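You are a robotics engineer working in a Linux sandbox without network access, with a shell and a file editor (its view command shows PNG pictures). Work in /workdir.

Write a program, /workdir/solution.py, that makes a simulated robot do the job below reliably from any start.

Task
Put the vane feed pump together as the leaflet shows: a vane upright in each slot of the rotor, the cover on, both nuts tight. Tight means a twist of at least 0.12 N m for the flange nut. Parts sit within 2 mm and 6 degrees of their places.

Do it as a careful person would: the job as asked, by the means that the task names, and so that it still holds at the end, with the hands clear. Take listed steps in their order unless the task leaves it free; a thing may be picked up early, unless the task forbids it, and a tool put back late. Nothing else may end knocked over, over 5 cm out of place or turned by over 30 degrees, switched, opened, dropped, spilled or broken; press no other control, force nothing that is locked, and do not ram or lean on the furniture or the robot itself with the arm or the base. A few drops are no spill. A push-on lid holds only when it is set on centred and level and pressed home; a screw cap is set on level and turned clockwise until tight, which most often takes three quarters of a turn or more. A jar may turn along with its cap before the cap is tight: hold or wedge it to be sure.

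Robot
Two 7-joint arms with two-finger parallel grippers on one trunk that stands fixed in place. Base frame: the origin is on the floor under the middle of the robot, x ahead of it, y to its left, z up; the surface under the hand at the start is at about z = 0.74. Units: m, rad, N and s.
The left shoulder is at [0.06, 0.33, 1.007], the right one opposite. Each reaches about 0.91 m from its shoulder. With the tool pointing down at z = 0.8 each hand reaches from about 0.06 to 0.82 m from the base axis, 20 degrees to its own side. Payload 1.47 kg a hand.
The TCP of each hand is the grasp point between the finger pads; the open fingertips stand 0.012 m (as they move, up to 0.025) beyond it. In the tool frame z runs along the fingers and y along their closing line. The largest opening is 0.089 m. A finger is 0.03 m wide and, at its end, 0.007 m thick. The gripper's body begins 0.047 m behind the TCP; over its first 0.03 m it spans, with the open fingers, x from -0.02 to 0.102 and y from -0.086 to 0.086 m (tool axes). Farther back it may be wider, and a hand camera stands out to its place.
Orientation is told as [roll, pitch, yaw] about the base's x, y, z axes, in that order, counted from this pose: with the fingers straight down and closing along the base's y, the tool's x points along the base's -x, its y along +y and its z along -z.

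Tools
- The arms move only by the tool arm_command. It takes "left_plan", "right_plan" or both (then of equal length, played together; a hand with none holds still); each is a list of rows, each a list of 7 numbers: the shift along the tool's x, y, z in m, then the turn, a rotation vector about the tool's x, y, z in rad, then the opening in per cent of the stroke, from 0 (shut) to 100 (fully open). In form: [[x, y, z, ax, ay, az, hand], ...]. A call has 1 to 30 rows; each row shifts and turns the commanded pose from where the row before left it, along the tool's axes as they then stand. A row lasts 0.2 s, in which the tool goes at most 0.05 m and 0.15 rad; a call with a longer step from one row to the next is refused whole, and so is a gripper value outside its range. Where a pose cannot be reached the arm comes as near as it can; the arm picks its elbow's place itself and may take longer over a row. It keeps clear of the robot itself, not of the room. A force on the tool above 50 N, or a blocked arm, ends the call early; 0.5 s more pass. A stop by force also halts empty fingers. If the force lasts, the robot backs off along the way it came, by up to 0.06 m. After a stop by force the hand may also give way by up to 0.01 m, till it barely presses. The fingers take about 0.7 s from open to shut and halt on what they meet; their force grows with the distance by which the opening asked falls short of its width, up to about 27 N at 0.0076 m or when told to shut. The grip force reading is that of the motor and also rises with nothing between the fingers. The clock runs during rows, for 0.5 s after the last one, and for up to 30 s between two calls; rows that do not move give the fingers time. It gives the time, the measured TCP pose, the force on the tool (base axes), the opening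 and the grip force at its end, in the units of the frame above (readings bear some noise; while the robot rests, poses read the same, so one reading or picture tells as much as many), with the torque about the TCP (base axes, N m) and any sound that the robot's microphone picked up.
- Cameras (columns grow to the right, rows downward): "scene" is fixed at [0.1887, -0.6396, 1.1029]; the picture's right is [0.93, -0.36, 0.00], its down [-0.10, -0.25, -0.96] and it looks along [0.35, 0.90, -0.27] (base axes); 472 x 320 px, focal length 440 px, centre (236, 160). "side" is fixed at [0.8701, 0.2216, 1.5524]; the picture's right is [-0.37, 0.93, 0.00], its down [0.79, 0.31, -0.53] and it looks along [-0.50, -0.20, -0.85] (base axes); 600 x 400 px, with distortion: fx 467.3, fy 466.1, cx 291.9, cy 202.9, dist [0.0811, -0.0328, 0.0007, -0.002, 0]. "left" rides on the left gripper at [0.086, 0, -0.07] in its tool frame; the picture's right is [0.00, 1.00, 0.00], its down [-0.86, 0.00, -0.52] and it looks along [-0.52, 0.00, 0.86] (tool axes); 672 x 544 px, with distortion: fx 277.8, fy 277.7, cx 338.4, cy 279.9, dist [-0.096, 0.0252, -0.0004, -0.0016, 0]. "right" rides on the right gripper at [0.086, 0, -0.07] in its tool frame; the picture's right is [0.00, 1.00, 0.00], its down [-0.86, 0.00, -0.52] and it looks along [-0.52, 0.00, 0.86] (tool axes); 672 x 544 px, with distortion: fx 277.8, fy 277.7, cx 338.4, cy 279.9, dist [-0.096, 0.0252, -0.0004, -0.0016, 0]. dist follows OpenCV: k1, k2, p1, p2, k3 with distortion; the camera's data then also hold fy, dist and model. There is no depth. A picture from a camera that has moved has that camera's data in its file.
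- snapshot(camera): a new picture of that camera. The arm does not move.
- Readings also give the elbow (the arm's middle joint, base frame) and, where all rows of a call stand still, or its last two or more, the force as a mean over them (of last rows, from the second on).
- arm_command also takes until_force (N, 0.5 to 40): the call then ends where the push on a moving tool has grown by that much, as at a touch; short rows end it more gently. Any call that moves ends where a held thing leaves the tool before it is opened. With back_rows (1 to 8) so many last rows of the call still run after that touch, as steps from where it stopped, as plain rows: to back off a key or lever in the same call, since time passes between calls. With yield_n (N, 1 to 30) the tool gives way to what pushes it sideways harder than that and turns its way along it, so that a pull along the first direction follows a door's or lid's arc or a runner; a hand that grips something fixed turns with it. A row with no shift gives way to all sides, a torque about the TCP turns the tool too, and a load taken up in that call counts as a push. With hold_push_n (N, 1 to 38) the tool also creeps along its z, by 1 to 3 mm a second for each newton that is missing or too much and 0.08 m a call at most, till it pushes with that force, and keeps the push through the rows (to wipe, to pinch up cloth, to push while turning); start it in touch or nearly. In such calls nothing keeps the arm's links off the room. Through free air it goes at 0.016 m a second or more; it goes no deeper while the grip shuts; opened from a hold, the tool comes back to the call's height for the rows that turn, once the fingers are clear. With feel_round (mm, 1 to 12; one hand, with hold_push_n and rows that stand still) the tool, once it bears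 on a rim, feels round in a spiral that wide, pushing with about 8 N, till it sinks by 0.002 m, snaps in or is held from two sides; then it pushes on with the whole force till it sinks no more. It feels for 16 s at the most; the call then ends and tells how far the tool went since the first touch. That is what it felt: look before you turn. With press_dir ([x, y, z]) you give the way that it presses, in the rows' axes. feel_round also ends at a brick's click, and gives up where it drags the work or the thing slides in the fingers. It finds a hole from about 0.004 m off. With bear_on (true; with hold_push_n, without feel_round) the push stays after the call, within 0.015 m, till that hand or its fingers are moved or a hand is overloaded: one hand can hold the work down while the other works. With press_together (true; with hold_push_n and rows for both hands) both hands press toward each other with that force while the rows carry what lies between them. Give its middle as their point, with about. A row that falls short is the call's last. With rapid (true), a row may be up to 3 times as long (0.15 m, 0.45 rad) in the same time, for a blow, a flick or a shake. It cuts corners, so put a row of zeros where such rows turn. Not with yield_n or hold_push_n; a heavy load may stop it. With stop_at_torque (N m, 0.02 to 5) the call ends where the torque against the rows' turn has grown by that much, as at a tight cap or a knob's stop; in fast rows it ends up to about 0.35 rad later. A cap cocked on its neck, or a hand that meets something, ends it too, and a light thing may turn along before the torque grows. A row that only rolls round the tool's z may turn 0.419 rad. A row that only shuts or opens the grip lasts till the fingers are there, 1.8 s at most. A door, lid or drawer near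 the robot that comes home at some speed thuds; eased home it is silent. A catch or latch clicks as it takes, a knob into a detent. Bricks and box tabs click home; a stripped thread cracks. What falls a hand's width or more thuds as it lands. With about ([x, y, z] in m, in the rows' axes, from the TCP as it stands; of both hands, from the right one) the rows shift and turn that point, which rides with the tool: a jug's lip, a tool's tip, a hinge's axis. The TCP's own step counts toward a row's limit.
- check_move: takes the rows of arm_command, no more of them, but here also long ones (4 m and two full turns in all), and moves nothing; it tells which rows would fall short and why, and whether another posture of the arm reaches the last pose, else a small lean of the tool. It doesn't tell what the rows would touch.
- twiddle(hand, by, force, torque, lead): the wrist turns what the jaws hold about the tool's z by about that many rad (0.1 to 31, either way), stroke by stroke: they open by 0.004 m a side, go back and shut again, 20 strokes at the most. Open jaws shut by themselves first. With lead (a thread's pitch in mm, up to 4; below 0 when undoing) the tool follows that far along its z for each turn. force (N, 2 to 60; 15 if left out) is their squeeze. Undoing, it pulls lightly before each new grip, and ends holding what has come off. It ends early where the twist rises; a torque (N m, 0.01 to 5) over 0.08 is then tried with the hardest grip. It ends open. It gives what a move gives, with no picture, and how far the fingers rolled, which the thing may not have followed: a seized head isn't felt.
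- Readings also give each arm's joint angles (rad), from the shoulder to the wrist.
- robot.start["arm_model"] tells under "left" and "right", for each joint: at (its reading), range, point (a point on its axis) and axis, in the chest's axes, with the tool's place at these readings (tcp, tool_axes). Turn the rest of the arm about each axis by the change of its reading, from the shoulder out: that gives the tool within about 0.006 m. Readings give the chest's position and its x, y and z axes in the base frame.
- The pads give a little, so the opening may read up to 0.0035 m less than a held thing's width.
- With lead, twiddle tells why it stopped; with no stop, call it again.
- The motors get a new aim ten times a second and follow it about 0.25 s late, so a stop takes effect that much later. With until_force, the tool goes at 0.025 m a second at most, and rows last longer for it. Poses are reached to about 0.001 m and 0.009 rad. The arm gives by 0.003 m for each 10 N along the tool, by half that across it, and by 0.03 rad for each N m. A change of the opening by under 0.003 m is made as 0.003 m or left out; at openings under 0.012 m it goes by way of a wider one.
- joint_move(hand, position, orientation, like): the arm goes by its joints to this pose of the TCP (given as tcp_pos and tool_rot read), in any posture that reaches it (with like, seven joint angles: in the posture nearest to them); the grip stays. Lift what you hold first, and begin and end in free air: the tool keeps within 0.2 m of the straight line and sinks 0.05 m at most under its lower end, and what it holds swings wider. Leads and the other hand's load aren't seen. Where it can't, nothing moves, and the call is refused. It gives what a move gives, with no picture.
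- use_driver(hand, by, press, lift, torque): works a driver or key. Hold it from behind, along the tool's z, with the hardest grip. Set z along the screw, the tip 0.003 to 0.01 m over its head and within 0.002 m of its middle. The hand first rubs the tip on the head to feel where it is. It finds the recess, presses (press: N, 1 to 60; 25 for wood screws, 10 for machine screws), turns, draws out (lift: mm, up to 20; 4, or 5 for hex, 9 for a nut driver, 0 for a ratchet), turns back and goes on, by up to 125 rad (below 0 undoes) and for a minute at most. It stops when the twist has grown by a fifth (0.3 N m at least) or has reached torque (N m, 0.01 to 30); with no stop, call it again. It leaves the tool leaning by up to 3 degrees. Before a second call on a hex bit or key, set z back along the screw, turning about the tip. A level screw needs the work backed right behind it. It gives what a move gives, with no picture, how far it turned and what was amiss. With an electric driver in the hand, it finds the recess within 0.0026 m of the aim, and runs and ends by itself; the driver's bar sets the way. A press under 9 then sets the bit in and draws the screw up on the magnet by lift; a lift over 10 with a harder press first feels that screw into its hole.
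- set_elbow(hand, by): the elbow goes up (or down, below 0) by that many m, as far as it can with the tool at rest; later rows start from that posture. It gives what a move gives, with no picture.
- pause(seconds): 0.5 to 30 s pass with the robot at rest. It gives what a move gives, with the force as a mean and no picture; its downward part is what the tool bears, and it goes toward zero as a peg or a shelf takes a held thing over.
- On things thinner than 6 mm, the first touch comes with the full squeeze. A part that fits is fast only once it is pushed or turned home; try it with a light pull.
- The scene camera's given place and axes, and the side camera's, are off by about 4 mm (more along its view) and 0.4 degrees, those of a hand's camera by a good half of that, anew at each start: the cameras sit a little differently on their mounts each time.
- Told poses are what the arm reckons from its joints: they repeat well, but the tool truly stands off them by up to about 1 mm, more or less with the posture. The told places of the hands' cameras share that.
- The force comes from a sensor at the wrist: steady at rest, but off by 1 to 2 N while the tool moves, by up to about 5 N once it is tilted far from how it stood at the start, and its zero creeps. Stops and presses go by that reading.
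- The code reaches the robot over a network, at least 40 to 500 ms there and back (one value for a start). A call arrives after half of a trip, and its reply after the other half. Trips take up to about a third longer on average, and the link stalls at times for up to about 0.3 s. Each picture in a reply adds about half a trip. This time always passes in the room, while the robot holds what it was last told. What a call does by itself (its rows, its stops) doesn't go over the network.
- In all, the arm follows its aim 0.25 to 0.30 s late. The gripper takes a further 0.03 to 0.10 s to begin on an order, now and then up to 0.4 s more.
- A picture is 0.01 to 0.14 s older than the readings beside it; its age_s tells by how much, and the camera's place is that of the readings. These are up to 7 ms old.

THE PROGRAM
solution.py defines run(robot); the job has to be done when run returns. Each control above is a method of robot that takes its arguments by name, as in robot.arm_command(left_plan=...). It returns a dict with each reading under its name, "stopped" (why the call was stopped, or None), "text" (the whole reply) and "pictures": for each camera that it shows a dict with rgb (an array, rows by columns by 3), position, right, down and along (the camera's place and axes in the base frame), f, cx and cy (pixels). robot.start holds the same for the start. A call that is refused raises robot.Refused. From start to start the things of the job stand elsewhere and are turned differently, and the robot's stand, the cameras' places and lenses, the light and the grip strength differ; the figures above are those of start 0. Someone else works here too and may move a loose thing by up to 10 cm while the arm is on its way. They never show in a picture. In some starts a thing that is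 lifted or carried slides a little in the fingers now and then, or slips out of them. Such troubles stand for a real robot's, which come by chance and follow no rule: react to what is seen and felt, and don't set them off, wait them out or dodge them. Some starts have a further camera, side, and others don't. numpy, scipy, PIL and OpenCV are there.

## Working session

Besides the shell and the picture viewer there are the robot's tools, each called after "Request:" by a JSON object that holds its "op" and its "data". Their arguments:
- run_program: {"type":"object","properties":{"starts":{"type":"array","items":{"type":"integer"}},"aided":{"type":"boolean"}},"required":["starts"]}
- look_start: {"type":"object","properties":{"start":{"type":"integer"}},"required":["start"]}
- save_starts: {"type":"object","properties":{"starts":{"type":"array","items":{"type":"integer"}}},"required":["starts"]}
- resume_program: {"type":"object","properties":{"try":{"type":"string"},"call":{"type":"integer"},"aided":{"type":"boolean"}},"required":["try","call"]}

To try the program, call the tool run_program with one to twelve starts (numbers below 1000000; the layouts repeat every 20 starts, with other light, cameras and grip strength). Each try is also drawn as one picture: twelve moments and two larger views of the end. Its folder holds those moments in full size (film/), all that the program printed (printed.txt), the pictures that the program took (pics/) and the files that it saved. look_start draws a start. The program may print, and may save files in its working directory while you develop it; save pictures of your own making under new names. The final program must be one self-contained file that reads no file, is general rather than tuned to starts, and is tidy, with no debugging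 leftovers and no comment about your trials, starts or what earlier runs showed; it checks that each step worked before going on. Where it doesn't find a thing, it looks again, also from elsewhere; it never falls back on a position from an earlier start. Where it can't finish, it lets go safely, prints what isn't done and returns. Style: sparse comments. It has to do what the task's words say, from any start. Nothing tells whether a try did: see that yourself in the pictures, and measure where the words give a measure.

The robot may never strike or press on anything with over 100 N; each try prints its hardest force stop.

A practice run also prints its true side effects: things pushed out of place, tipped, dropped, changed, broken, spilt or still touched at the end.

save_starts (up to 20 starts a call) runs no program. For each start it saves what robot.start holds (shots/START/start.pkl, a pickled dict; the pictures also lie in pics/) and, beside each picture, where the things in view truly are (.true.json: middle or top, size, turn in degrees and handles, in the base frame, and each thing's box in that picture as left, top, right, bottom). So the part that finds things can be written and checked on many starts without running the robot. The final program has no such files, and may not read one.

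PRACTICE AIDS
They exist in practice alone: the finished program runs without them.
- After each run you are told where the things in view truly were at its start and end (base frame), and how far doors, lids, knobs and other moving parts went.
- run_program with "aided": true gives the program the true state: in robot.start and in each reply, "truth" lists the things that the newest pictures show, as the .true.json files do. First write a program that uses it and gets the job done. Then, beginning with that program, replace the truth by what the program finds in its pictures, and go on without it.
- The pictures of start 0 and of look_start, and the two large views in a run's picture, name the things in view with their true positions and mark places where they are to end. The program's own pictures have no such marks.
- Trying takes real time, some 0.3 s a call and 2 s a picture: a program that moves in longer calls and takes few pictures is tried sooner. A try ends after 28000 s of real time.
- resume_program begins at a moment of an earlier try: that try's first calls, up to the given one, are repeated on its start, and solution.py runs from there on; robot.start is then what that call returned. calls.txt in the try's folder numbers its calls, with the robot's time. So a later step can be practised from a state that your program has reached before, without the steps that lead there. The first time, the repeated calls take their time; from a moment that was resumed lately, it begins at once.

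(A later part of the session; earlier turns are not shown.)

View /workdir/dev/sh135.png

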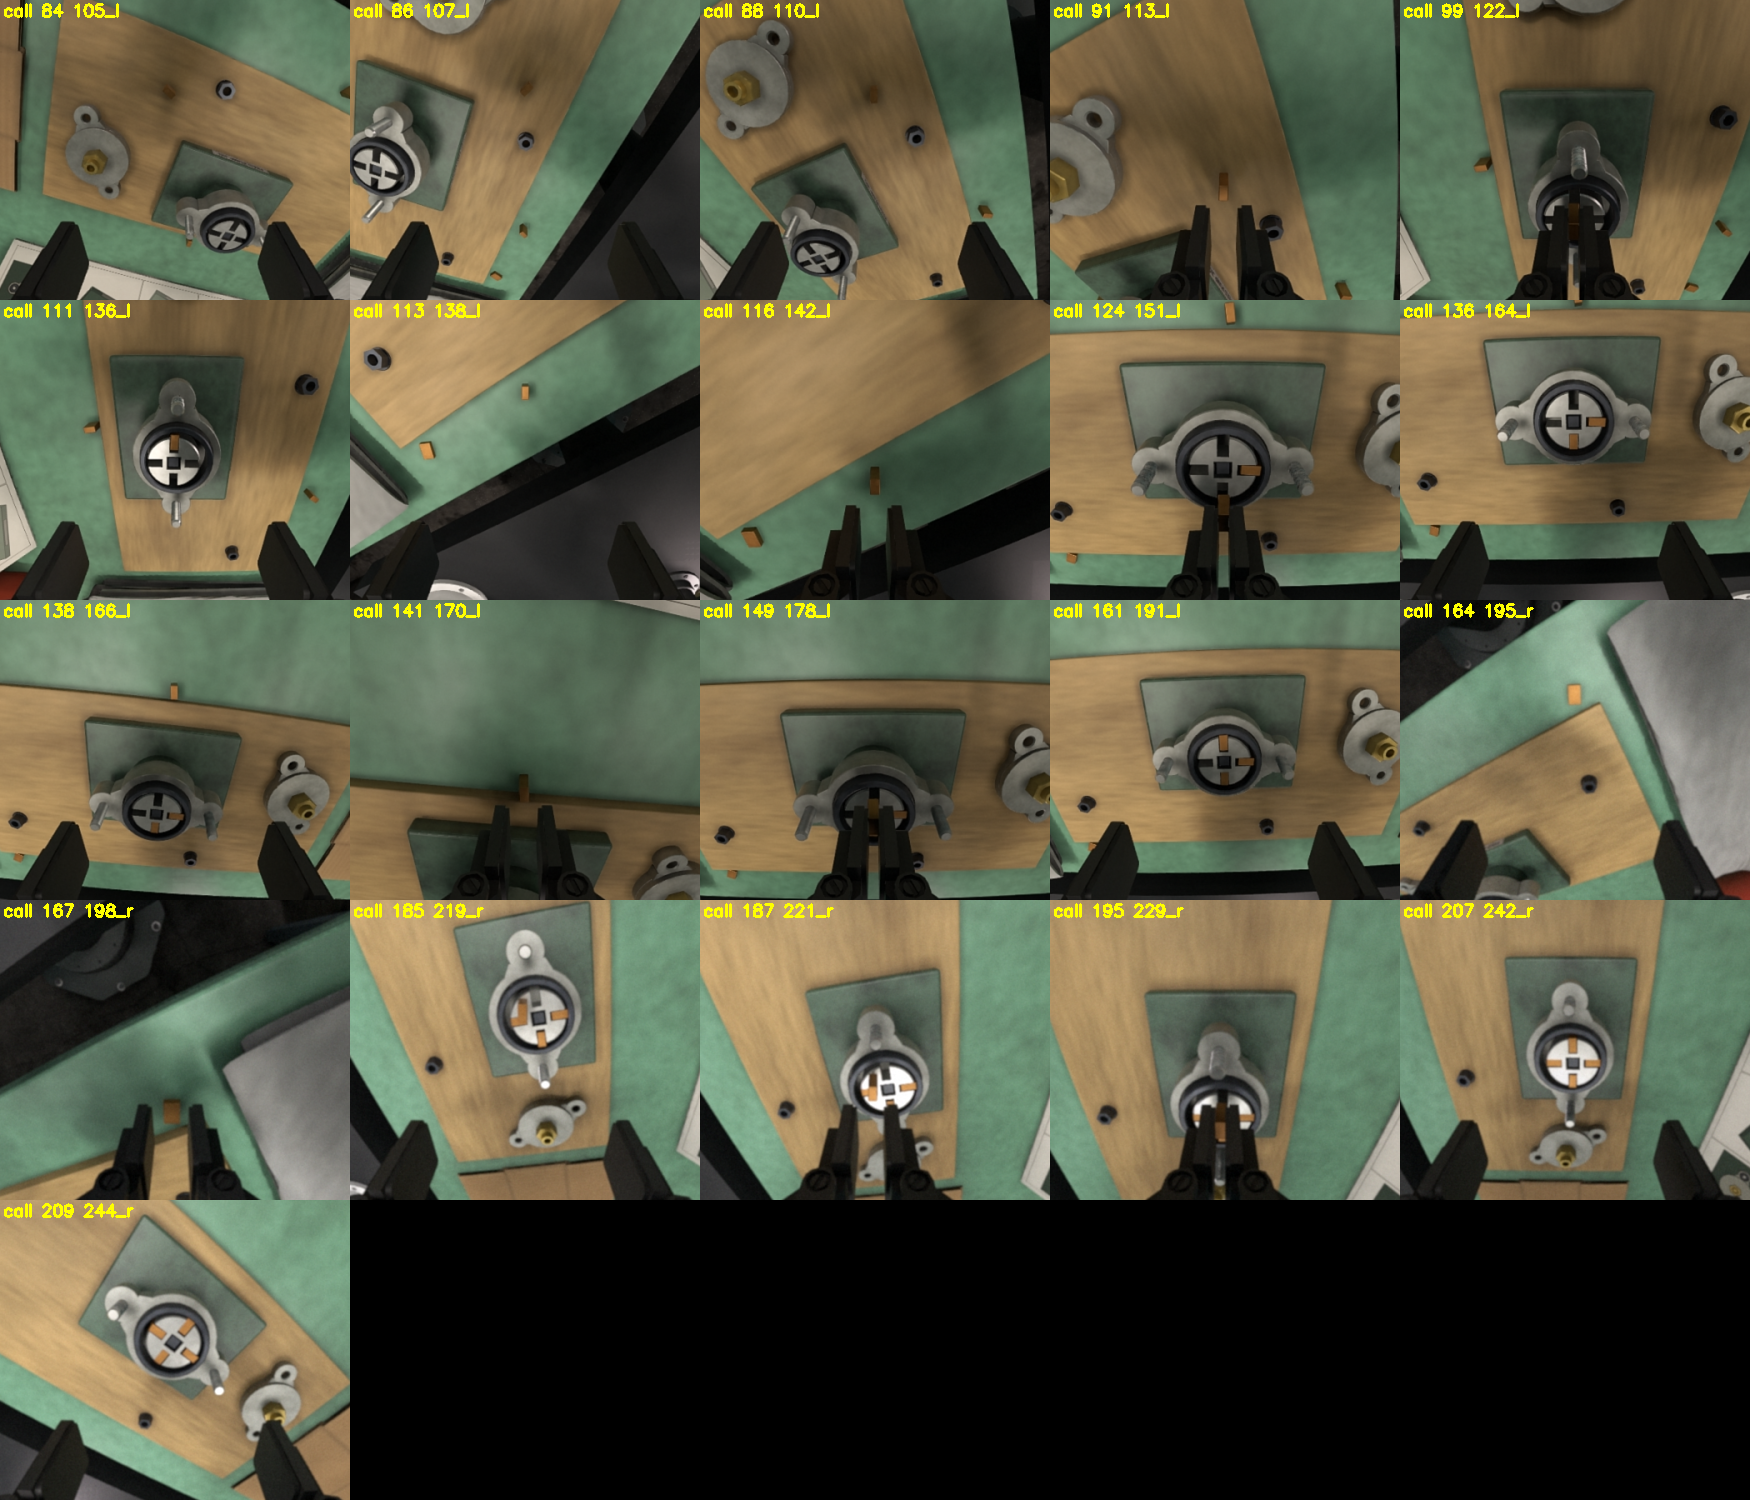

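Request:
{"op": "resume_program", "data": {"try": "049_start135", "call": 135}}

```text
start 135: the program ran to its end; ended at 229 s after 0 calls; force stops 1, the hardest at 50 N; side effects: none; picture: runs/055_start135/film.png
truly, at the start (base frame, m): liner ring middle [0.517, 0.104, 0.761], turned -32.0 degrees; slotted rotor middle [0.43, 0.101, 0.761], turned 83.0 degrees; bronze vane middle [0.281, 0.051, 0.749], turned -31.0 degrees; bronze vane middle [0.529, -0.03, 0.749], turned -173.0 degrees; bronze vane middle [0.284, 0.167, 0.743], turned 64.0 degrees; bronze vane middle [0.347, -0.123, 0.761], turned 68.0 degrees; feed pump cover middle [0.438, -0.174, 0.77], turned 28.0 degrees; flange nut middle [0.328, -0.074, 0.758], turned 28.0 degrees; flange nut middle [0.368, 0.139, 0.758], turned 41.0 degrees; feed pump housing middle [0.445, -0.025, 0.795], turned -90.0 degrees; short job board middle [0.41, -0.025, 0.746], turned -90.0 degrees; feed pump leaflet middle [0.731, -0.069, 0.873], turned -92.0 degrees; folded grey t-shirt middle [0.424, 0.351, 0.769], turned -89.0 degrees; brown carton left wall middle [0.41, -0.345, 0.748], turned to 2.0 degrees (shut 90.0, open 0.0); brown carton left top flap middle [0.495, -0.345, 0.748], turned to 0.0 degrees (shut 90.0, open 0.0); folded grey t-shirt middle [0.441, 0.356, 0.749], turned -91.0 degrees
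truly, at the end (base frame, m): liner ring middle [0.446, -0.025, 0.811], turned -56.0 degrees; slotted rotor middle [0.448, -0.025, 0.811], turned -1.0 degrees; bronze vane middle [0.434, -0.025, 0.811], turned -2.0 degrees; bronze vane middle [0.529, -0.03, 0.749], turned -173.0 degrees; bronze vane middle [0.284, 0.167, 0.743], turned 64.0 degrees; bronze vane middle [0.447, -0.041, 0.811], turned 87.0 degrees; feed pump cover middle [0.438, -0.174, 0.77], turned 28.0 degrees; flange nut middle [0.328, -0.074, 0.758], turned 28.0 degrees; flange nut middle [0.368, 0.139, 0.758], turned 41.0 degrees; feed pump housing middle [0.445, -0.025, 0.795], turned -90.0 degrees; short job board middle [0.41, -0.025, 0.746], turned -90.0 degrees; brown carton left bottom flap middle [0.325, -0.345, 0.748], turned to 0.0 degrees (shut 90.0, open 0.0); brown carton front bottom flap middle [0.321, -0.375, 0.742], turned to 0.0 degrees (shut 90.0, open 0.0); brown carton left wall middle [0.41, -0.345, 0.748], turned to 2.0 degrees (shut 90.0, open 0.0); brown carton middle [0.41, -0.375, 0.742], turned -90.0 degrees; feed pump leaflet middle [0.731, -0.069, 0.873], turned -92.0 degrees
truly, parts that move: brown carton left wall turns from 90 (shut) to 0 (open) degrees: 2 at the start, 2 to 2 on the way, 2 at the end; brown carton left top flap turns from 90 (shut) to 0 (open) degrees: 0 at the start, 0 to 0 on the way, 0 at the end; brown carton left bottom flap turns from 90 (shut) to 0 (open) degrees: 0 at the start, 0 to 0 on the way, 0 at the end; brown carton front bottom flap turns from 90 (shut) to 0 (open) degrees: 0 at the start, 0 to 0 on the way, 0 at the end; brown carton back bottom flap turns from 90 (shut) to 0 (open) degrees: 0 at the start, 0 to 0 on the way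, 0 at the end
None
clock: 229.0
left_tcp_pos: [0.4076, -0.0242, 0.9016]
left_tool_rot: [0.005, -0.002, 3.12]
left_wrist_force: [-0.1, 0.3, -0.5]
left_mean force: [-0.61, 0.22, -0.31]
left_moment: [-0.02, -0.01, 0.0]
left_width: 0.0888
left_finger_force: 0.1
left_joint angles: [0.787, 0.157, 0.007, 2.047, 0.003, 0.935, 0.771]
left_elbow: [0.1291, 0.2609, 1.2881]
right_tcp_pos: [0.3294, -0.3596, 1.0372]
right_tool_rot: [0.001, 0.0, 2.641]
right_wrist_force: [-0.2, 0.1, -0.2]
right_mean force: [-0.29, 0.25, -0.23]
right_moment: [-0.02, -0.03, 0.0]
right_width: 0.0888
right_finger_force: 0.1
right_joint angles: [0.283, -0.763, -0.276, 2.449, -0.192, 1.438, 0.607]
right_elbow: [-0.095, -0.3899, 1.2541]
left joints allow a turn about the tool's z of: [3.84, -2.269]
chest position: [0.0, 0.0001, 1.0071]
chest axes: [[1.0, 0.0, 0.0], [0.0, 1.0, 0.0], [0.0, 0.0, 1.0]]
stops so far: 1, the hardest at 50 N
```

Request:
{"op": "resume_program", "data": {"try": "049_start135", "call": 110}}

```text
start 135: the program ran to its end; ended at 191 s after 0 calls; force stops 1, the hardest at 50 N; side effects: none; picture: runs/056_start135/film.png
truly, at the start (base frame, m): liner ring middle [0.517, 0.104, 0.761], turned -32.0 degrees; slotted rotor middle [0.43, 0.101, 0.761], turned 83.0 degrees; bronze vane middle [0.281, 0.051, 0.749], turned -31.0 degrees; bronze vane middle [0.529, -0.03, 0.749], turned -173.0 degrees; bronze vane middle [0.284, 0.167, 0.743], turned 64.0 degrees; bronze vane middle [0.347, -0.123, 0.761], turned 68.0 degrees; feed pump cover middle [0.438, -0.174, 0.77], turned 28.0 degrees; flange nut middle [0.328, -0.074, 0.758], turned 28.0 degrees; flange nut middle [0.368, 0.139, 0.758], turned 41.0 degrees; feed pump housing middle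 [0.445, -0.025, 0.795], turned -90.0 degrees; short job board middle [0.41, -0.025, 0.746], turned -90.0 degrees; feed pump leaflet middle [0.731, -0.069, 0.873], turned -92.0 degrees; folded grey t-shirt middle [0.424, 0.351, 0.769], turned -89.0 degrees; brown carton left wall middle [0.41, -0.345, 0.748], turned to 2.0 degrees (shut 90.0, open 0.0); brown carton left top flap middle [0.495, -0.345, 0.748], turned to 0.0 degrees (shut 90.0, open 0.0); folded grey t-shirt middle [0.441, 0.356, 0.749], turned -91.0 degrees
truly, at the end (base frame, m): liner ring middle [0.445, -0.025, 0.811], turned -56.0 degrees; slotted rotor middle [0.447, -0.025, 0.811], turned -1.0 degrees; bronze vane middle [0.281, 0.051, 0.749], turned -31.0 degrees; bronze vane middle [0.529, -0.03, 0.749], turned -173.0 degrees; bronze vane middle [0.284, 0.167, 0.743], turned 64.0 degrees; bronze vane middle [0.447, -0.041, 0.811], turned 86.0 degrees; feed pump cover middle [0.438, -0.174, 0.77], turned 28.0 degrees; flange nut middle [0.328, -0.074, 0.758], turned 28.0 degrees; flange nut middle [0.368, 0.139, 0.758], turned 41.0 degrees; feed pump housing middle [0.445, -0.025, 0.795], turned -90.0 degrees; short job board middle [0.41, -0.025, 0.746], turned -90.0 degrees; brown carton left bottom flap middle [0.325, -0.345, 0.748], turned to 0.0 degrees (shut 90.0, open 0.0); feed pump leaflet middle [0.731, -0.069, 0.873], turned -92.0 degrees; brown carton front bottom flap middle [0.321, -0.375, 0.742], turned to 0.0 degrees (shut 90.0, open 0.0); brown carton left wall middle [0.41, -0.345, 0.748], turned to 2.0 degrees (shut 90.0, open 0.0); brown carton middle [0.41, -0.375, 0.742], turned -90.0 degrees
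truly, parts that move: brown carton left wall turns from 90 (shut) to 0 (open) degrees: 2 at the start, 2 to 2 on the way, 2 at the end; brown carton left top flap turns from 90 (shut) to 0 (open) degrees: 0 at the start, 0 to 0 on the way, 0 at the end; brown carton left bottom flap turns from 90 (shut) to 0 (open) degrees: 0 at the start, 0 to 0 on the way, 0 at the end; brown carton front bottom flap turns from 90 (shut) to 0 (open) degrees: 0 at the start, 0 to 0 on the way, 0 at the end; brown carton back bottom flap turns from 90 (shut) to 0 (open) degrees: 0 at the start, 0 to 0 on the way, 0 at the end
None
clock: 190.5
left_tcp_pos: [0.4473, -0.0154, 0.9024]
left_tool_rot: [0.0, 0.001, 1.576]
left_wrist_force: [-0.3, 0.0, -0.2]
left_mean force: [-0.32, 0.36, -0.27]
left_moment: [0.02, -0.05, 0.0]
left_width: 0.0888
left_finger_force: 0.1
left_joint angles: [0.796, 0.229, -0.073, 1.95, 0.023, 0.963, -0.853]
left_elbow: [0.1451, 0.2489, 1.2811]
right_tcp_pos: [0.3294, -0.3598, 1.0372]
right_tool_rot: [0.001, 0.0, 2.639]
right_wrist_force: [-0.1, 0.5, -0.3]
right_mean force: [-0.01, 0.45, -0.26]
right_moment: [-0.07, 0.0, 0.0]
right_width: 0.0888
right_finger_force: 0.1
right_joint angles: [0.283, -0.763, -0.276, 2.449, -0.192, 1.438, 0.607]
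right_elbow: [-0.095, -0.3899, 1.2541]
left joints allow a turn about the tool's z of: [2.269, -4.014]
chest position: [0.0, 0.0001, 1.0071]
chest axes: [[1.0, 0.0, 0.0], [0.0, 1.0, 0.0], [0.0, 0.0, 1.0]]
stops so far: 1, the hardest at 50 N
```

Request:
{"op": "resume_program", "data": {"try": "049_start135", "call": 102}}

```text
start 135: the program ran to its end; ended at 179 s after 0 calls; force stops 0; side effects: vp vane3 is still touched; picture: runs/057_start135/film.png
truly, at the start (base frame, m): liner ring middle [0.517, 0.104, 0.761], turned -32.0 degrees; slotted rotor middle [0.43, 0.101, 0.761], turned 83.0 degrees; bronze vane middle [0.281, 0.051, 0.749], turned -31.0 degrees; bronze vane middle [0.529, -0.03, 0.749], turned -173.0 degrees; bronze vane middle [0.284, 0.167, 0.743], turned 64.0 degrees; bronze vane middle [0.347, -0.123, 0.761], turned 68.0 degrees; feed pump cover middle [0.438, -0.174, 0.77], turned 28.0 degrees; flange nut middle [0.328, -0.074, 0.758], turned 28.0 degrees; flange nut middle [0.368, 0.139, 0.758], turned 41.0 degrees; feed pump housing middle [0.445, -0.025, 0.795], turned -90.0 degrees; short job board middle [0.41, -0.025, 0.746], turned -90.0 degrees; feed pump leaflet middle [0.731, -0.069, 0.873], turned -92.0 degrees; folded grey t-shirt middle [0.424, 0.351, 0.769], turned -89.0 degrees; brown carton left wall middle [0.41, -0.345, 0.748], turned to 2.0 degrees (shut 90.0, open 0.0); brown carton left top flap middle [0.495, -0.345, 0.748], turned to 0.0 degrees (shut 90.0, open 0.0); folded grey t-shirt middle [0.441, 0.356, 0.749], turned -91.0 degrees
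truly, at the end (base frame, m): liner ring middle [0.445, -0.025, 0.811], turned -56.0 degrees; slotted rotor middle [0.448, -0.025, 0.811], turned 0.0 degrees; bronze vane middle [0.281, 0.051, 0.749], turned -31.0 degrees; bronze vane middle [0.529, -0.03, 0.749], turned -173.0 degrees; bronze vane middle [0.284, 0.167, 0.743], turned 64.0 degrees; bronze vane middle [0.448, -0.038, 0.819], turned 90.0 degrees; feed pump cover middle [0.438, -0.174, 0.77], turned 28.0 degrees; flange nut middle [0.328, -0.074, 0.758], turned 28.0 degrees; flange nut middle [0.368, 0.139, 0.758], turned 41.0 degrees; feed pump housing middle [0.445, -0.025, 0.795], turned -90.0 degrees; short job board middle [0.41, -0.025, 0.746], turned -90.0 degrees; feed pump leaflet middle [0.731, -0.069, 0.873], turned -92.0 degrees; brown carton left bottom flap middle [0.325, -0.345, 0.748], turned to 0.0 degrees (shut 90.0, open 0.0); brown carton front bottom flap middle [0.321, -0.375, 0.742], turned to 0.0 degrees (shut 90.0, open 0.0); brown carton left wall middle [0.41, -0.345, 0.748], turned to 2.0 degrees (shut 90.0, open 0.0); brown carton middle [0.41, -0.375, 0.742], turned -90.0 degrees
truly, parts that move: brown carton left wall turns from 90 (shut) to 0 (open) degrees: 2 at the start, 2 to 2 on the way, 2 at the end; brown carton left top flap turns from 90 (shut) to 0 (open) degrees: 0 at the start, 0 to 0 on the way, 0 at the end; brown carton left bottom flap turns from 90 (shut) to 0 (open) degrees: 0 at the start, 0 to 0 on the way, 0 at the end; brown carton front bottom flap turns from 90 (shut) to 0 (open) degrees: 0 at the start, 0 to 0 on the way, 0 at the end; brown carton back bottom flap turns from 90 (shut) to 0 (open) degrees: 0 at the start, 0 to 0 on the way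, 0 at the end
None
clock: 179.2
left_tcp_pos: [0.4475, -0.0351, 0.8448]
left_tool_rot: [-0.002, 0.022, 1.576]
left_wrist_force: [-0.5, -2.1, -0.2]
left_moment: [-0.04, -0.08, -0.01]
left_width: 0.0061
left_finger_force: 27.7
left_joint angles: [0.82, 0.344, -0.075, 1.972, 0.056, 0.812, -0.853]
left_elbow: [0.164, 0.224, 1.2649]
right_tcp_pos: [0.3295, -0.3599, 1.0371]
right_tool_rot: [0.002, 0.0, 2.641]
right_wrist_force: [-0.5, 0.3, 0.0]
right_moment: [-0.05, -0.07, 0.0]
right_width: 0.0888
right_finger_force: 0.2
right_joint angles: [0.283, -0.763, -0.276, 2.449, -0.192, 1.438, 0.607]
right_elbow: [-0.095, -0.3902, 1.254]
left joints allow a turn about the tool's z of: [2.793, -4.538]
chest position: [0.0, 0.0001, 1.0071]
chest axes: [[1.0, 0.0, 0.0], [0.0, 1.0, 0.0], [0.0, 0.0, 1.0]]
```

Request:
{"op": "resume_program", "data": {"try": "049_start135", "call": 107}}

```text
start 135: the program ran to its end; ended at 187 s after 0 calls; force stops 1, the hardest at 50 N; side effects: none; picture: runs/058_start135/film.png
truly, at the start (base frame, m): liner ring middle [0.517, 0.104, 0.761], turned -32.0 degrees; slotted rotor middle [0.43, 0.101, 0.761], turned 83.0 degrees; bronze vane middle [0.281, 0.051, 0.749], turned -31.0 degrees; bronze vane middle [0.529, -0.03, 0.749], turned -173.0 degrees; bronze vane middle [0.284, 0.167, 0.743], turned 64.0 degrees; bronze vane middle [0.347, -0.123, 0.761], turned 68.0 degrees; feed pump cover middle [0.438, -0.174, 0.77], turned 28.0 degrees; flange nut middle [0.328, -0.074, 0.758], turned 28.0 degrees; flange nut middle [0.368, 0.139, 0.758], turned 41.0 degrees; feed pump housing middle [0.445, -0.025, 0.795], turned -90.0 degrees; short job board middle [0.41, -0.025, 0.746], turned -90.0 degrees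; feed pump leaflet middle [0.731, -0.069, 0.873], turned -92.0 degrees; folded grey t-shirt middle [0.424, 0.351, 0.769], turned -89.0 degrees; brown carton left wall middle [0.41, -0.345, 0.748], turned to 2.0 degrees (shut 90.0, open 0.0); brown carton left top flap middle [0.495, -0.345, 0.748], turned to 0.0 degrees (shut 90.0, open 0.0); folded grey t-shirt middle [0.441, 0.356, 0.749], turned -91.0 degrees
truly, at the end (base frame, m): liner ring middle [0.445, -0.025, 0.811], turned -56.0 degrees; slotted rotor middle [0.447, -0.025, 0.811], turned -1.0 degrees; bronze vane middle [0.281, 0.051, 0.749], turned -31.0 degrees; bronze vane middle [0.529, -0.03, 0.749], turned -173.0 degrees; bronze vane middle [0.284, 0.167, 0.743], turned 64.0 degrees; bronze vane middle [0.447, -0.041, 0.811], turned 86.0 degrees; feed pump cover middle [0.438, -0.174, 0.77], turned 28.0 degrees; flange nut middle [0.328, -0.074, 0.758], turned 28.0 degrees; flange nut middle [0.368, 0.139, 0.758], turned 41.0 degrees; feed pump housing middle [0.445, -0.025, 0.795], turned -90.0 degrees; short job board middle [0.41, -0.025, 0.746], turned -90.0 degrees; feed pump leaflet middle [0.731, -0.069, 0.873], turned -92.0 degrees; brown carton left bottom flap middle [0.325, -0.345, 0.748], turned to 0.0 degrees (shut 90.0, open 0.0); brown carton front bottom flap middle [0.321, -0.375, 0.742], turned to 0.0 degrees (shut 90.0, open 0.0); brown carton left wall middle [0.41, -0.345, 0.748], turned to 2.0 degrees (shut 90.0, open 0.0); brown carton middle [0.41, -0.375, 0.742], turned -90.0 degrees
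truly, parts that move: brown carton left wall turns from 90 (shut) to 0 (open) degrees: 2 at the start, 2 to 2 on the way, 2 at the end; brown carton left top flap turns from 90 (shut) to 0 (open) degrees: 0 at the start, 0 to 0 on the way, 0 at the end; brown carton left bottom flap turns from 90 (shut) to 0 (open) degrees: 0 at the start, 0 to 0 on the way, 0 at the end; brown carton front bottom flap turns from 90 (shut) to 0 (open) degrees: 0 at the start, 0 to 0 on the way, 0 at the end
stopped in row 5 (left hand): the force on the tool passed its limit at 50 N (the readings are from after the stop); the commanded pose is now the measured one
clock: 186.5
left_tcp_pos: [0.4471, -0.0403, 0.8446]
left_tool_rot: [0.002, 0.0, 1.576]
left_wrist_force: [-0.2, 0.2, -0.4]
left_moment: [-0.01, -0.03, 0.0]
left_width: 0.0
left_finger_force: 23.2
left_joint angles: [0.826, 0.365, -0.068, 1.937, 0.035, 0.841, -0.826]
left_elbow: [0.167, 0.22, 1.2619]
right_tcp_pos: [0.3295, -0.3599, 1.0371]
right_tool_rot: [0.002, 0.0, 2.641]
right_wrist_force: [-0.4, 0.4, 0.2]
right_moment: [-0.07, -0.05, 0.0]
right_width: 0.0888
right_finger_force: 0.2
right_joint angles: [0.283, -0.763, -0.276, 2.449, -0.192, 1.438, 0.607]
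right_elbow: [-0.095, -0.3902, 1.254]
left joints allow a turn about the tool's z of: [2.793, -4.538]
chest position: [0.0, 0.0001, 1.0071]
chest axes: [[1.0, 0.0, 0.0], [0.0, 1.0, 0.0], [0.0, 0.0, 1.0]]
stops so far: 1, the hardest at 50 N
stopped in row 5 (left hand): the force on the tool passed its limit at 50 N (the readings are from after the stop); the commanded pose is now the measured one
```

```bash
cd /workdir; cat > solution.py <<'E'
def run(robot):
    s = robot.start
    print(s["left_tcp_pos"], s["left_wrist_force"], s["left_width"], s["stopped"])
    for k in range(14):
        r = robot.arm_command(left_plan=[[0, 0, 0.0005, 0, 0, 0, 0], [0] * 7, [0] * 7])
        print(k, r["left_tcp_pos"], r["left_wrist_force"], r["left_moment"], r["left_width"], r["stopped"])
        if r["stopped"] or abs(r["left_wrist_force"][2]) > 14:
            break
    robot.snapshot(camera="left")
    robot.arm_command(left_plan=[[0, 0, -0.01, 0, 0, 0, 0]])
E
```

```text
(no output)
```

Request:
{"op": "resume_program", "data": {"try": "049_start135", "call": 106}}

```text
start 135: the program ran to its end; ended at 204 s after 16 calls; force stops 0; side effects: none; picture: runs/059_start135/film.png
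truly, at the start (base frame, m): liner ring middle [0.517, 0.104, 0.761], turned -32.0 degrees; slotted rotor middle [0.43, 0.101, 0.761], turned 83.0 degrees; bronze vane middle [0.281, 0.051, 0.749], turned -31.0 degrees; bronze vane middle [0.529, -0.03, 0.749], turned -173.0 degrees; bronze vane middle [0.284, 0.167, 0.743], turned 64.0 degrees; bronze vane middle [0.347, -0.123, 0.761], turned 68.0 degrees; feed pump cover middle [0.438, -0.174, 0.77], turned 28.0 degrees; flange nut middle [0.328, -0.074, 0.758], turned 28.0 degrees; flange nut middle [0.368, 0.139, 0.758], turned 41.0 degrees; feed pump housing middle [0.445, -0.025, 0.795], turned -90.0 degrees; short job board middle [0.41, -0.025, 0.746], turned -90.0 degrees; feed pump leaflet middle [0.731, -0.069, 0.873], turned -92.0 degrees; folded grey t-shirt middle [0.424, 0.351, 0.769], turned -89.0 degrees; brown carton left wall middle [0.41, -0.345, 0.748], turned to 2.0 degrees (shut 90.0, open 0.0); brown carton left top flap middle [0.495, -0.345, 0.748], turned to 0.0 degrees (shut 90.0, open 0.0); folded grey t-shirt middle [0.441, 0.356, 0.749], turned -91.0 degrees
truly, at the end (base frame, m): liner ring middle [0.445, -0.025, 0.811], turned -56.0 degrees; slotted rotor middle [0.448, -0.025, 0.811], turned -1.0 degrees; bronze vane middle [0.281, 0.051, 0.749], turned -31.0 degrees; bronze vane middle [0.529, -0.03, 0.749], turned -173.0 degrees; bronze vane middle [0.284, 0.167, 0.743], turned 64.0 degrees; feed pump cover middle [0.438, -0.174, 0.77], turned 28.0 degrees; flange nut middle [0.328, -0.074, 0.758], turned 28.0 degrees; flange nut middle [0.368, 0.139, 0.758], turned 41.0 degrees; feed pump housing middle [0.445, -0.025, 0.795], turned -90.0 degrees; short job board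 middle [0.41, -0.025, 0.746], turned -90.0 degrees; feed pump leaflet middle [0.731, -0.069, 0.873], turned -92.0 degrees; brown carton left bottom flap middle [0.325, -0.345, 0.748], turned to 0.0 degrees (shut 90.0, open 0.0); brown carton front bottom flap middle [0.321, -0.375, 0.742], turned to 0.0 degrees (shut 90.0, open 0.0); brown carton left wall middle [0.41, -0.345, 0.748], turned to 2.0 degrees (shut 90.0, open 0.0); brown carton middle [0.41, -0.375, 0.742], turned -90.0 degrees; brown carton left top flap middle [0.495, -0.345, 0.748], turned to 0.0 degrees (shut 90.0, open 0.0)
truly, parts that move: brown carton left wall turns from 90 (shut) to 0 (open) degrees: 2 at the start, 2 to 2 on the way, 2 at the end; brown carton left top flap turns from 90 (shut) to 0 (open) degrees: 0 at the start, 0 to 0 on the way, 0 at the end; brown carton left bottom flap turns from 90 (shut) to 0 (open) degrees: 0 at the start, 0 to 0 on the way, 0 at the end; brown carton front bottom flap turns from 90 (shut) to 0 (open) degrees: 0 at the start, 0 to 0 on the way, 0 at the end
[0.4475, -0.04, 0.8471] [-0.4, 0.1, -0.2] 0.0 None
0 [0.4474, -0.04, 0.8469] [-0.5, 0.0, -0.2] [0.02, -0.08, 0.0] 0.0 None
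1 [0.4474, -0.0398, 0.8458] [-0.3, -0.3, -0.3] [0.05, -0.03, 0.0] 0.0 None
2 [0.4474, -0.0399, 0.8459] [-0.4, 0.1, -0.1] [0.0, -0.05, 0.0] 0.0 None
3 [0.4475, -0.0399, 0.8447] [-0.2, -0.1, -0.2] [0.02, -0.04, 0.0] 0.0 None
4 [0.4475, -0.04, 0.8448] [-0.2, -0.1, -0.1] [0.02, -0.03, 0.0] 0.0 None
5 [0.4475, -0.0401, 0.8441] [0.2, -0.3, 0.5] [0.02, -0.03, 0.0] 0.0 None
6 [0.4475, -0.0401, 0.8441] [0.2, -0.3, 0.7] [0.0, -0.06, 0.0] 0.0 None
7 [0.4475, -0.0401, 0.8441] [-0.5, 0.4, 2.4] [0.01, -0.02, 0.0] 0.0 None
8 [0.4475, -0.0401, 0.8441] [-1.3, 1.1, 4.1] [0.01, -0.03, -0.01] 0.0 None
9 [0.4475, -0.0401, 0.8441] [-1.1, 1.1, 4.0] [0.01, 0.0, -0.01] 0.0 None
10 [0.4475, -0.0401, 0.844] [-1.3, 1.1, 3.8] [-0.01, -0.04, 0.0] 0.0 None
11 [0.4476, -0.0401, 0.8442] [-0.6, -0.1, -0.4] [0.03, -0.09, -0.01] 0.0 None
12 [0.4478, -0.0403, 0.8441] [0.0, -0.3, 1.5] [0.01, -0.06, 0.0] 0.0 None
13 [0.4478, -0.0403, 0.8441] [0.2, -0.5, 1.9] [-0.01, -0.1, 0.01] 0.0 None
```

View /workdir/runs/059_start135/film.png

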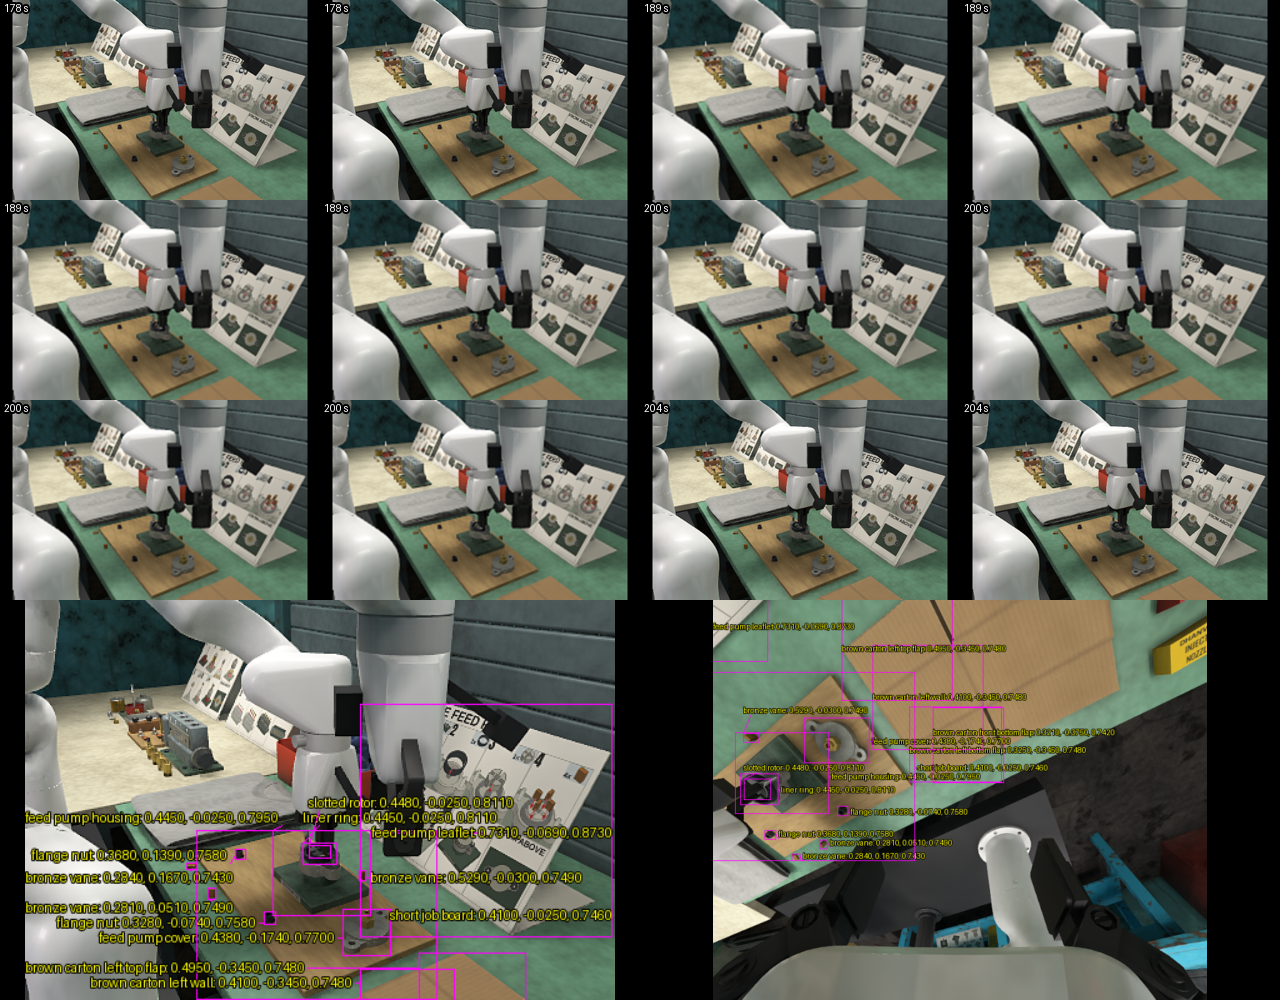

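```bash
cd /workdir; cat > solution.py <<'E'
def run(robot):
    s = robot.start
    print(s["left_tcp_pos"], s["left_wrist_force"], s["left_width"], s["stopped"])
    for k in range(14):
        r = robot.arm_command(left_plan=[[0, 0, 0.0005, 0, 0, 0, 0], [0] * 7, [0] * 7])
        print(k, r["left_tcp_pos"], r["left_wrist_force"], r["left_finger_force"], [l for l in r["text"].split("\n") if not l.startswith(("left", "right", "chest", "clock"))])
    robot.arm_command(left_plan=[[0, 0, -0.02, 0, 0, 0, 0], [0, 0, -0.03, 0, 0, 0, 0], [-0.025, 0, -0.01, 0, 0, 0, 100], [0, 0, 0, 0, 0, 0, 100]])
    robot.snapshot(camera="left")
E
```

```text
(no output)
```

Request:
{"op": "resume_program", "data": {"try": "049_start135", "call": 106}}

```text
start 135: the program ran to its end; ended at 204 s after 16 calls; force stops 0; side effects: none; picture: runs/060_start135/film.png
truly, at the start (base frame, m): liner ring middle [0.517, 0.104, 0.761], turned -32.0 degrees; slotted rotor middle [0.43, 0.101, 0.761], turned 83.0 degrees; bronze vane middle [0.281, 0.051, 0.749], turned -31.0 degrees; bronze vane middle [0.529, -0.03, 0.749], turned -173.0 degrees; bronze vane middle [0.284, 0.167, 0.743], turned 64.0 degrees; bronze vane middle [0.347, -0.123, 0.761], turned 68.0 degrees; feed pump cover middle [0.438, -0.174, 0.77], turned 28.0 degrees; flange nut middle [0.328, -0.074, 0.758], turned 28.0 degrees; flange nut middle [0.368, 0.139, 0.758], turned 41.0 degrees; feed pump housing middle [0.445, -0.025, 0.795], turned -90.0 degrees; short job board middle [0.41, -0.025, 0.746], turned -90.0 degrees; feed pump leaflet middle [0.731, -0.069, 0.873], turned -92.0 degrees; folded grey t-shirt middle [0.424, 0.351, 0.769], turned -89.0 degrees; brown carton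 left wall middle [0.41, -0.345, 0.748], turned to 2.0 degrees (shut 90.0, open 0.0); brown carton left top flap middle [0.495, -0.345, 0.748], turned to 0.0 degrees (shut 90.0, open 0.0); folded grey t-shirt middle [0.441, 0.356, 0.749], turned -91.0 degrees
truly, at the end (base frame, m): liner ring middle [0.445, -0.025, 0.811], turned -56.0 degrees; slotted rotor middle [0.448, -0.025, 0.811], turned 1.0 degrees; bronze vane middle [0.281, 0.051, 0.749], turned -31.0 degrees; bronze vane middle [0.529, -0.03, 0.749], turned -173.0 degrees; bronze vane middle [0.284, 0.167, 0.743], turned 64.0 degrees; bronze vane middle [0.448, -0.041, 0.811], turned 91.0 degrees; feed pump cover middle [0.438, -0.174, 0.77], turned 28.0 degrees; flange nut middle [0.328, -0.074, 0.758], turned 28.0 degrees; flange nut middle [0.368, 0.139, 0.758], turned 41.0 degrees; feed pump housing middle [0.445, -0.025, 0.795], turned -90.0 degrees; short job board middle [0.41, -0.025, 0.746], turned -90.0 degrees; brown carton left bottom flap middle [0.325, -0.345, 0.748], turned to 0.0 degrees (shut 90.0, open 0.0); feed pump leaflet middle [0.731, -0.069, 0.873], turned -92.0 degrees; brown carton front bottom flap middle [0.321, -0.375, 0.742], turned to 0.0 degrees (shut 90.0, open 0.0); brown carton left wall middle [0.41, -0.345, 0.748], turned to 2.0 degrees (shut 90.0, open 0.0); brown carton middle [0.41, -0.375, 0.742], turned -90.0 degrees
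truly, parts that move: brown carton left wall turns from 90 (shut) to 0 (open) degrees: 2 at the start, 2 to 2 on the way, 2 at the end; brown carton left top flap turns from 90 (shut) to 0 (open) degrees: 0 at the start, 0 to 0 on the way, 0 at the end; brown carton left bottom flap turns from 90 (shut) to 0 (open) degrees: 0 at the start, 0 to 0 on the way, 0 at the end; brown carton front bottom flap turns from 90 (shut) to 0 (open) degrees: 0 at the start, 0 to 0 on the way, 0 at the end
[0.4475, -0.04, 0.8471] [-0.4, 0.1, -0.2] 0.0 None
0 [0.4474, -0.04, 0.8469] [-0.5, 0.0, -0.2] 22.7 []
1 [0.4474, -0.0398, 0.8458] [-0.3, -0.3, -0.3] 22.8 []
2 [0.4474, -0.0399, 0.8459] [-0.4, 0.1, -0.1] 22.6 []
3 [0.4475, -0.0399, 0.8447] [-0.2, -0.1, -0.2] 22.8 []
4 [0.4475, -0.04, 0.8448] [-0.2, -0.1, -0.1] 22.9 []
5 [0.4475, -0.0401, 0.8441] [0.2, -0.3, 0.5] 22.2 []
6 [0.4475, -0.0401, 0.8441] [0.2, -0.3, 0.7] 22.6 []
7 [0.4475, -0.0401, 0.8441] [-0.5, 0.4, 2.4] 22.1 []
8 [0.4475, -0.0401, 0.8441] [-1.4, 1.2, 3.9] 21.7 []
9 [0.447, -0.0409, 0.844] [-1.5, -0.6, 3.9] 22.2 []
10 [0.447, -0.0409, 0.844] [-1.5, -0.6, 4.0] 22.1 []
11 [0.447, -0.0409, 0.844] [-2.6, 0.3, 5.8] 21.8 []
12 [0.4471, -0.0409, 0.844] [-2.4, 0.2, 6.0] 21.6 []
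13 [0.447, -0.0408, 0.844] [-1.6, -0.3, 6.9] 21.6 []
```

```bash
cd /workdir; cat > solution.py <<'E'
import numpy as np, re
from scipy.spatial.transform import Rotation
def run(robot):
    s = robot.start
    home = np.array(s["left_tcp_pos"]); r = s
    rng = np.random.default_rng(1)
    D = np.diag([-1.0, 1, -1])
    peaks = []; ends = []
    for k in range(200):
        R = Rotation.from_euler("xyz", r["left_tool_rot"]).as_matrix() @ D
        goal = home + np.r_[rng.normal(0, 0.0005, 2), rng.uniform(-0.0005, 0.0005)]
        if k:
            up = R.T @ np.array([0, 0, goal[2] - r["left_tcp_pos"][2]])
            side = R.T @ np.r_[(goal - r["left_tcp_pos"])[:2], 0]
            r = robot.arm_command(left_plan=[[*map(float, up), 0, 0, 0, 0], [*map(float, side), 0, 0, 0, 0]])
        r = robot.arm_command(left_plan=[[0, 0, 0.0015, 0, 0, 0, 0]] * 6, until_force=8)
        ends.append(r["left_wrist_force"][2])
        if r["stopped"] and "limit" in r["stopped"]:
            print(k, r["stopped"], r["left_tcp_pos"])
    print(np.percentile(ends, [0, 10, 50, 90, 100]))
    robot.arm_command(left_plan=[[0, 0, -0.02, 0, 0, 0, 0], [0, 0, -0.03, 0, 0, 0, 0], [-0.025, 0, -0.01, 0, 0, 0, 100], [0, 0, 0, 0, 0, 0, 100]])
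E
```

```text
(no output)
```

Request:
{"op": "resume_program", "data": {"try": "049_start135", "call": 106}}

```text
start 135: the program ran to its end; ended at 760 s after 400 calls; force stops 0; side effects: none; picture: runs/061_start135/film.png
truly, at the start (base frame, m): liner ring middle [0.517, 0.104, 0.761], turned -32.0 degrees; slotted rotor middle [0.43, 0.101, 0.761], turned 83.0 degrees; bronze vane middle [0.281, 0.051, 0.749], turned -31.0 degrees; bronze vane middle [0.529, -0.03, 0.749], turned -173.0 degrees; bronze vane middle [0.284, 0.167, 0.743], turned 64.0 degrees; bronze vane middle [0.347, -0.123, 0.761], turned 68.0 degrees; feed pump cover middle [0.438, -0.174, 0.77], turned 28.0 degrees; flange nut middle [0.328, -0.074, 0.758], turned 28.0 degrees; flange nut middle [0.368, 0.139, 0.758], turned 41.0 degrees; feed pump housing middle [0.445, -0.025, 0.795], turned -90.0 degrees; short job board middle [0.41, -0.025, 0.746], turned -90.0 degrees; feed pump leaflet middle [0.731, -0.069, 0.873], turned -92.0 degrees; folded grey t-shirt middle [0.424, 0.351, 0.769], turned -89.0 degrees; brown carton left wall middle [0.41, -0.345, 0.748], turned to 2.0 degrees (shut 90.0, open 0.0); brown carton left top flap middle [0.495, -0.345, 0.748], turned to 0.0 degrees (shut 90.0, open 0.0); folded grey t-shirt middle [0.441, 0.356, 0.749], turned -91.0 degrees
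truly, at the end (base frame, m): liner ring middle [0.448, -0.028, 0.811], turned -53.0 degrees; slotted rotor middle [0.45, -0.028, 0.811], turned 0.0 degrees; bronze vane middle [0.281, 0.051, 0.749], turned -31.0 degrees; bronze vane middle [0.529, -0.03, 0.749], turned -173.0 degrees; bronze vane middle [0.284, 0.167, 0.743], turned 64.0 degrees; bronze vane middle [0.45, -0.044, 0.811], turned 94.0 degrees; feed pump cover middle [0.439, -0.175, 0.77], turned 28.0 degrees; flange nut middle [0.329, -0.075, 0.758], turned 28.0 degrees; flange nut middle [0.369, 0.138, 0.758], turned 41.0 degrees; feed pump housing middle [0.448, -0.028, 0.795], turned -90.0 degrees; short job board middle [0.411, -0.026, 0.746], turned -90.0 degrees; brown carton left bottom flap middle [0.325, -0.345, 0.748], turned to 0.0 degrees (shut 90.0, open 0.0); feed pump leaflet middle [0.731, -0.069, 0.873], turned -92.0 degrees; brown carton front bottom flap middle [0.321, -0.375, 0.742], turned to 0.0 degrees (shut 90.0, open 0.0); brown carton left wall middle [0.41, -0.345, 0.748], turned to 2.0 degrees (shut 90.0, open 0.0); brown carton middle [0.41, -0.375, 0.742], turned -90.0 degrees
truly, parts that move: brown carton left wall turns from 90 (shut) to 0 (open) degrees: 2 at the start, 2 to 2 on the way, 2 at the end; brown carton left top flap turns from 90 (shut) to 0 (open) degrees: 0 at the start, 0 to 0 on the way, 0 at the end; brown carton left bottom flap turns from 90 (shut) to 0 (open) degrees: 0 at the start, 0 to 0 on the way, 0 at the end; brown carton front bottom flap turns from 90 (shut) to 0 (open) degrees: 0 at the start, 0 to 0 on the way, 0 at the end
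[-0.6 -0.1  0.2  0.5  0.7]
```

```bash
cd /workdir; cp dev/final_v6.py solution.py; md5sum solution.py runs/049_start135/solution.py; wc -l solution.py; ls runs | sed 's/.*start//' | sort -n | uniq | tr '\n' ' '
```

```text
e856b407ffa761c499727020756d4b35  solution.py
e856b407ffa761c499727020756d4b35  runs/049_start135/solution.py
1947 solution.py
0 1 2 3 4 5 6 7 8 9 10 11 12 13 14 15 16 17 18 19 22 27 29 31 32 35 37 40 41 42 43 44 45 46 47 48 49 50 51 52 53 54 55 56 57 58 59 62 64 65 68 72 74 79 80 83 86 92 100 103 105 107 109 111 112 116 117 118 121 122 124 126 128 130 133 134 135 139 
```

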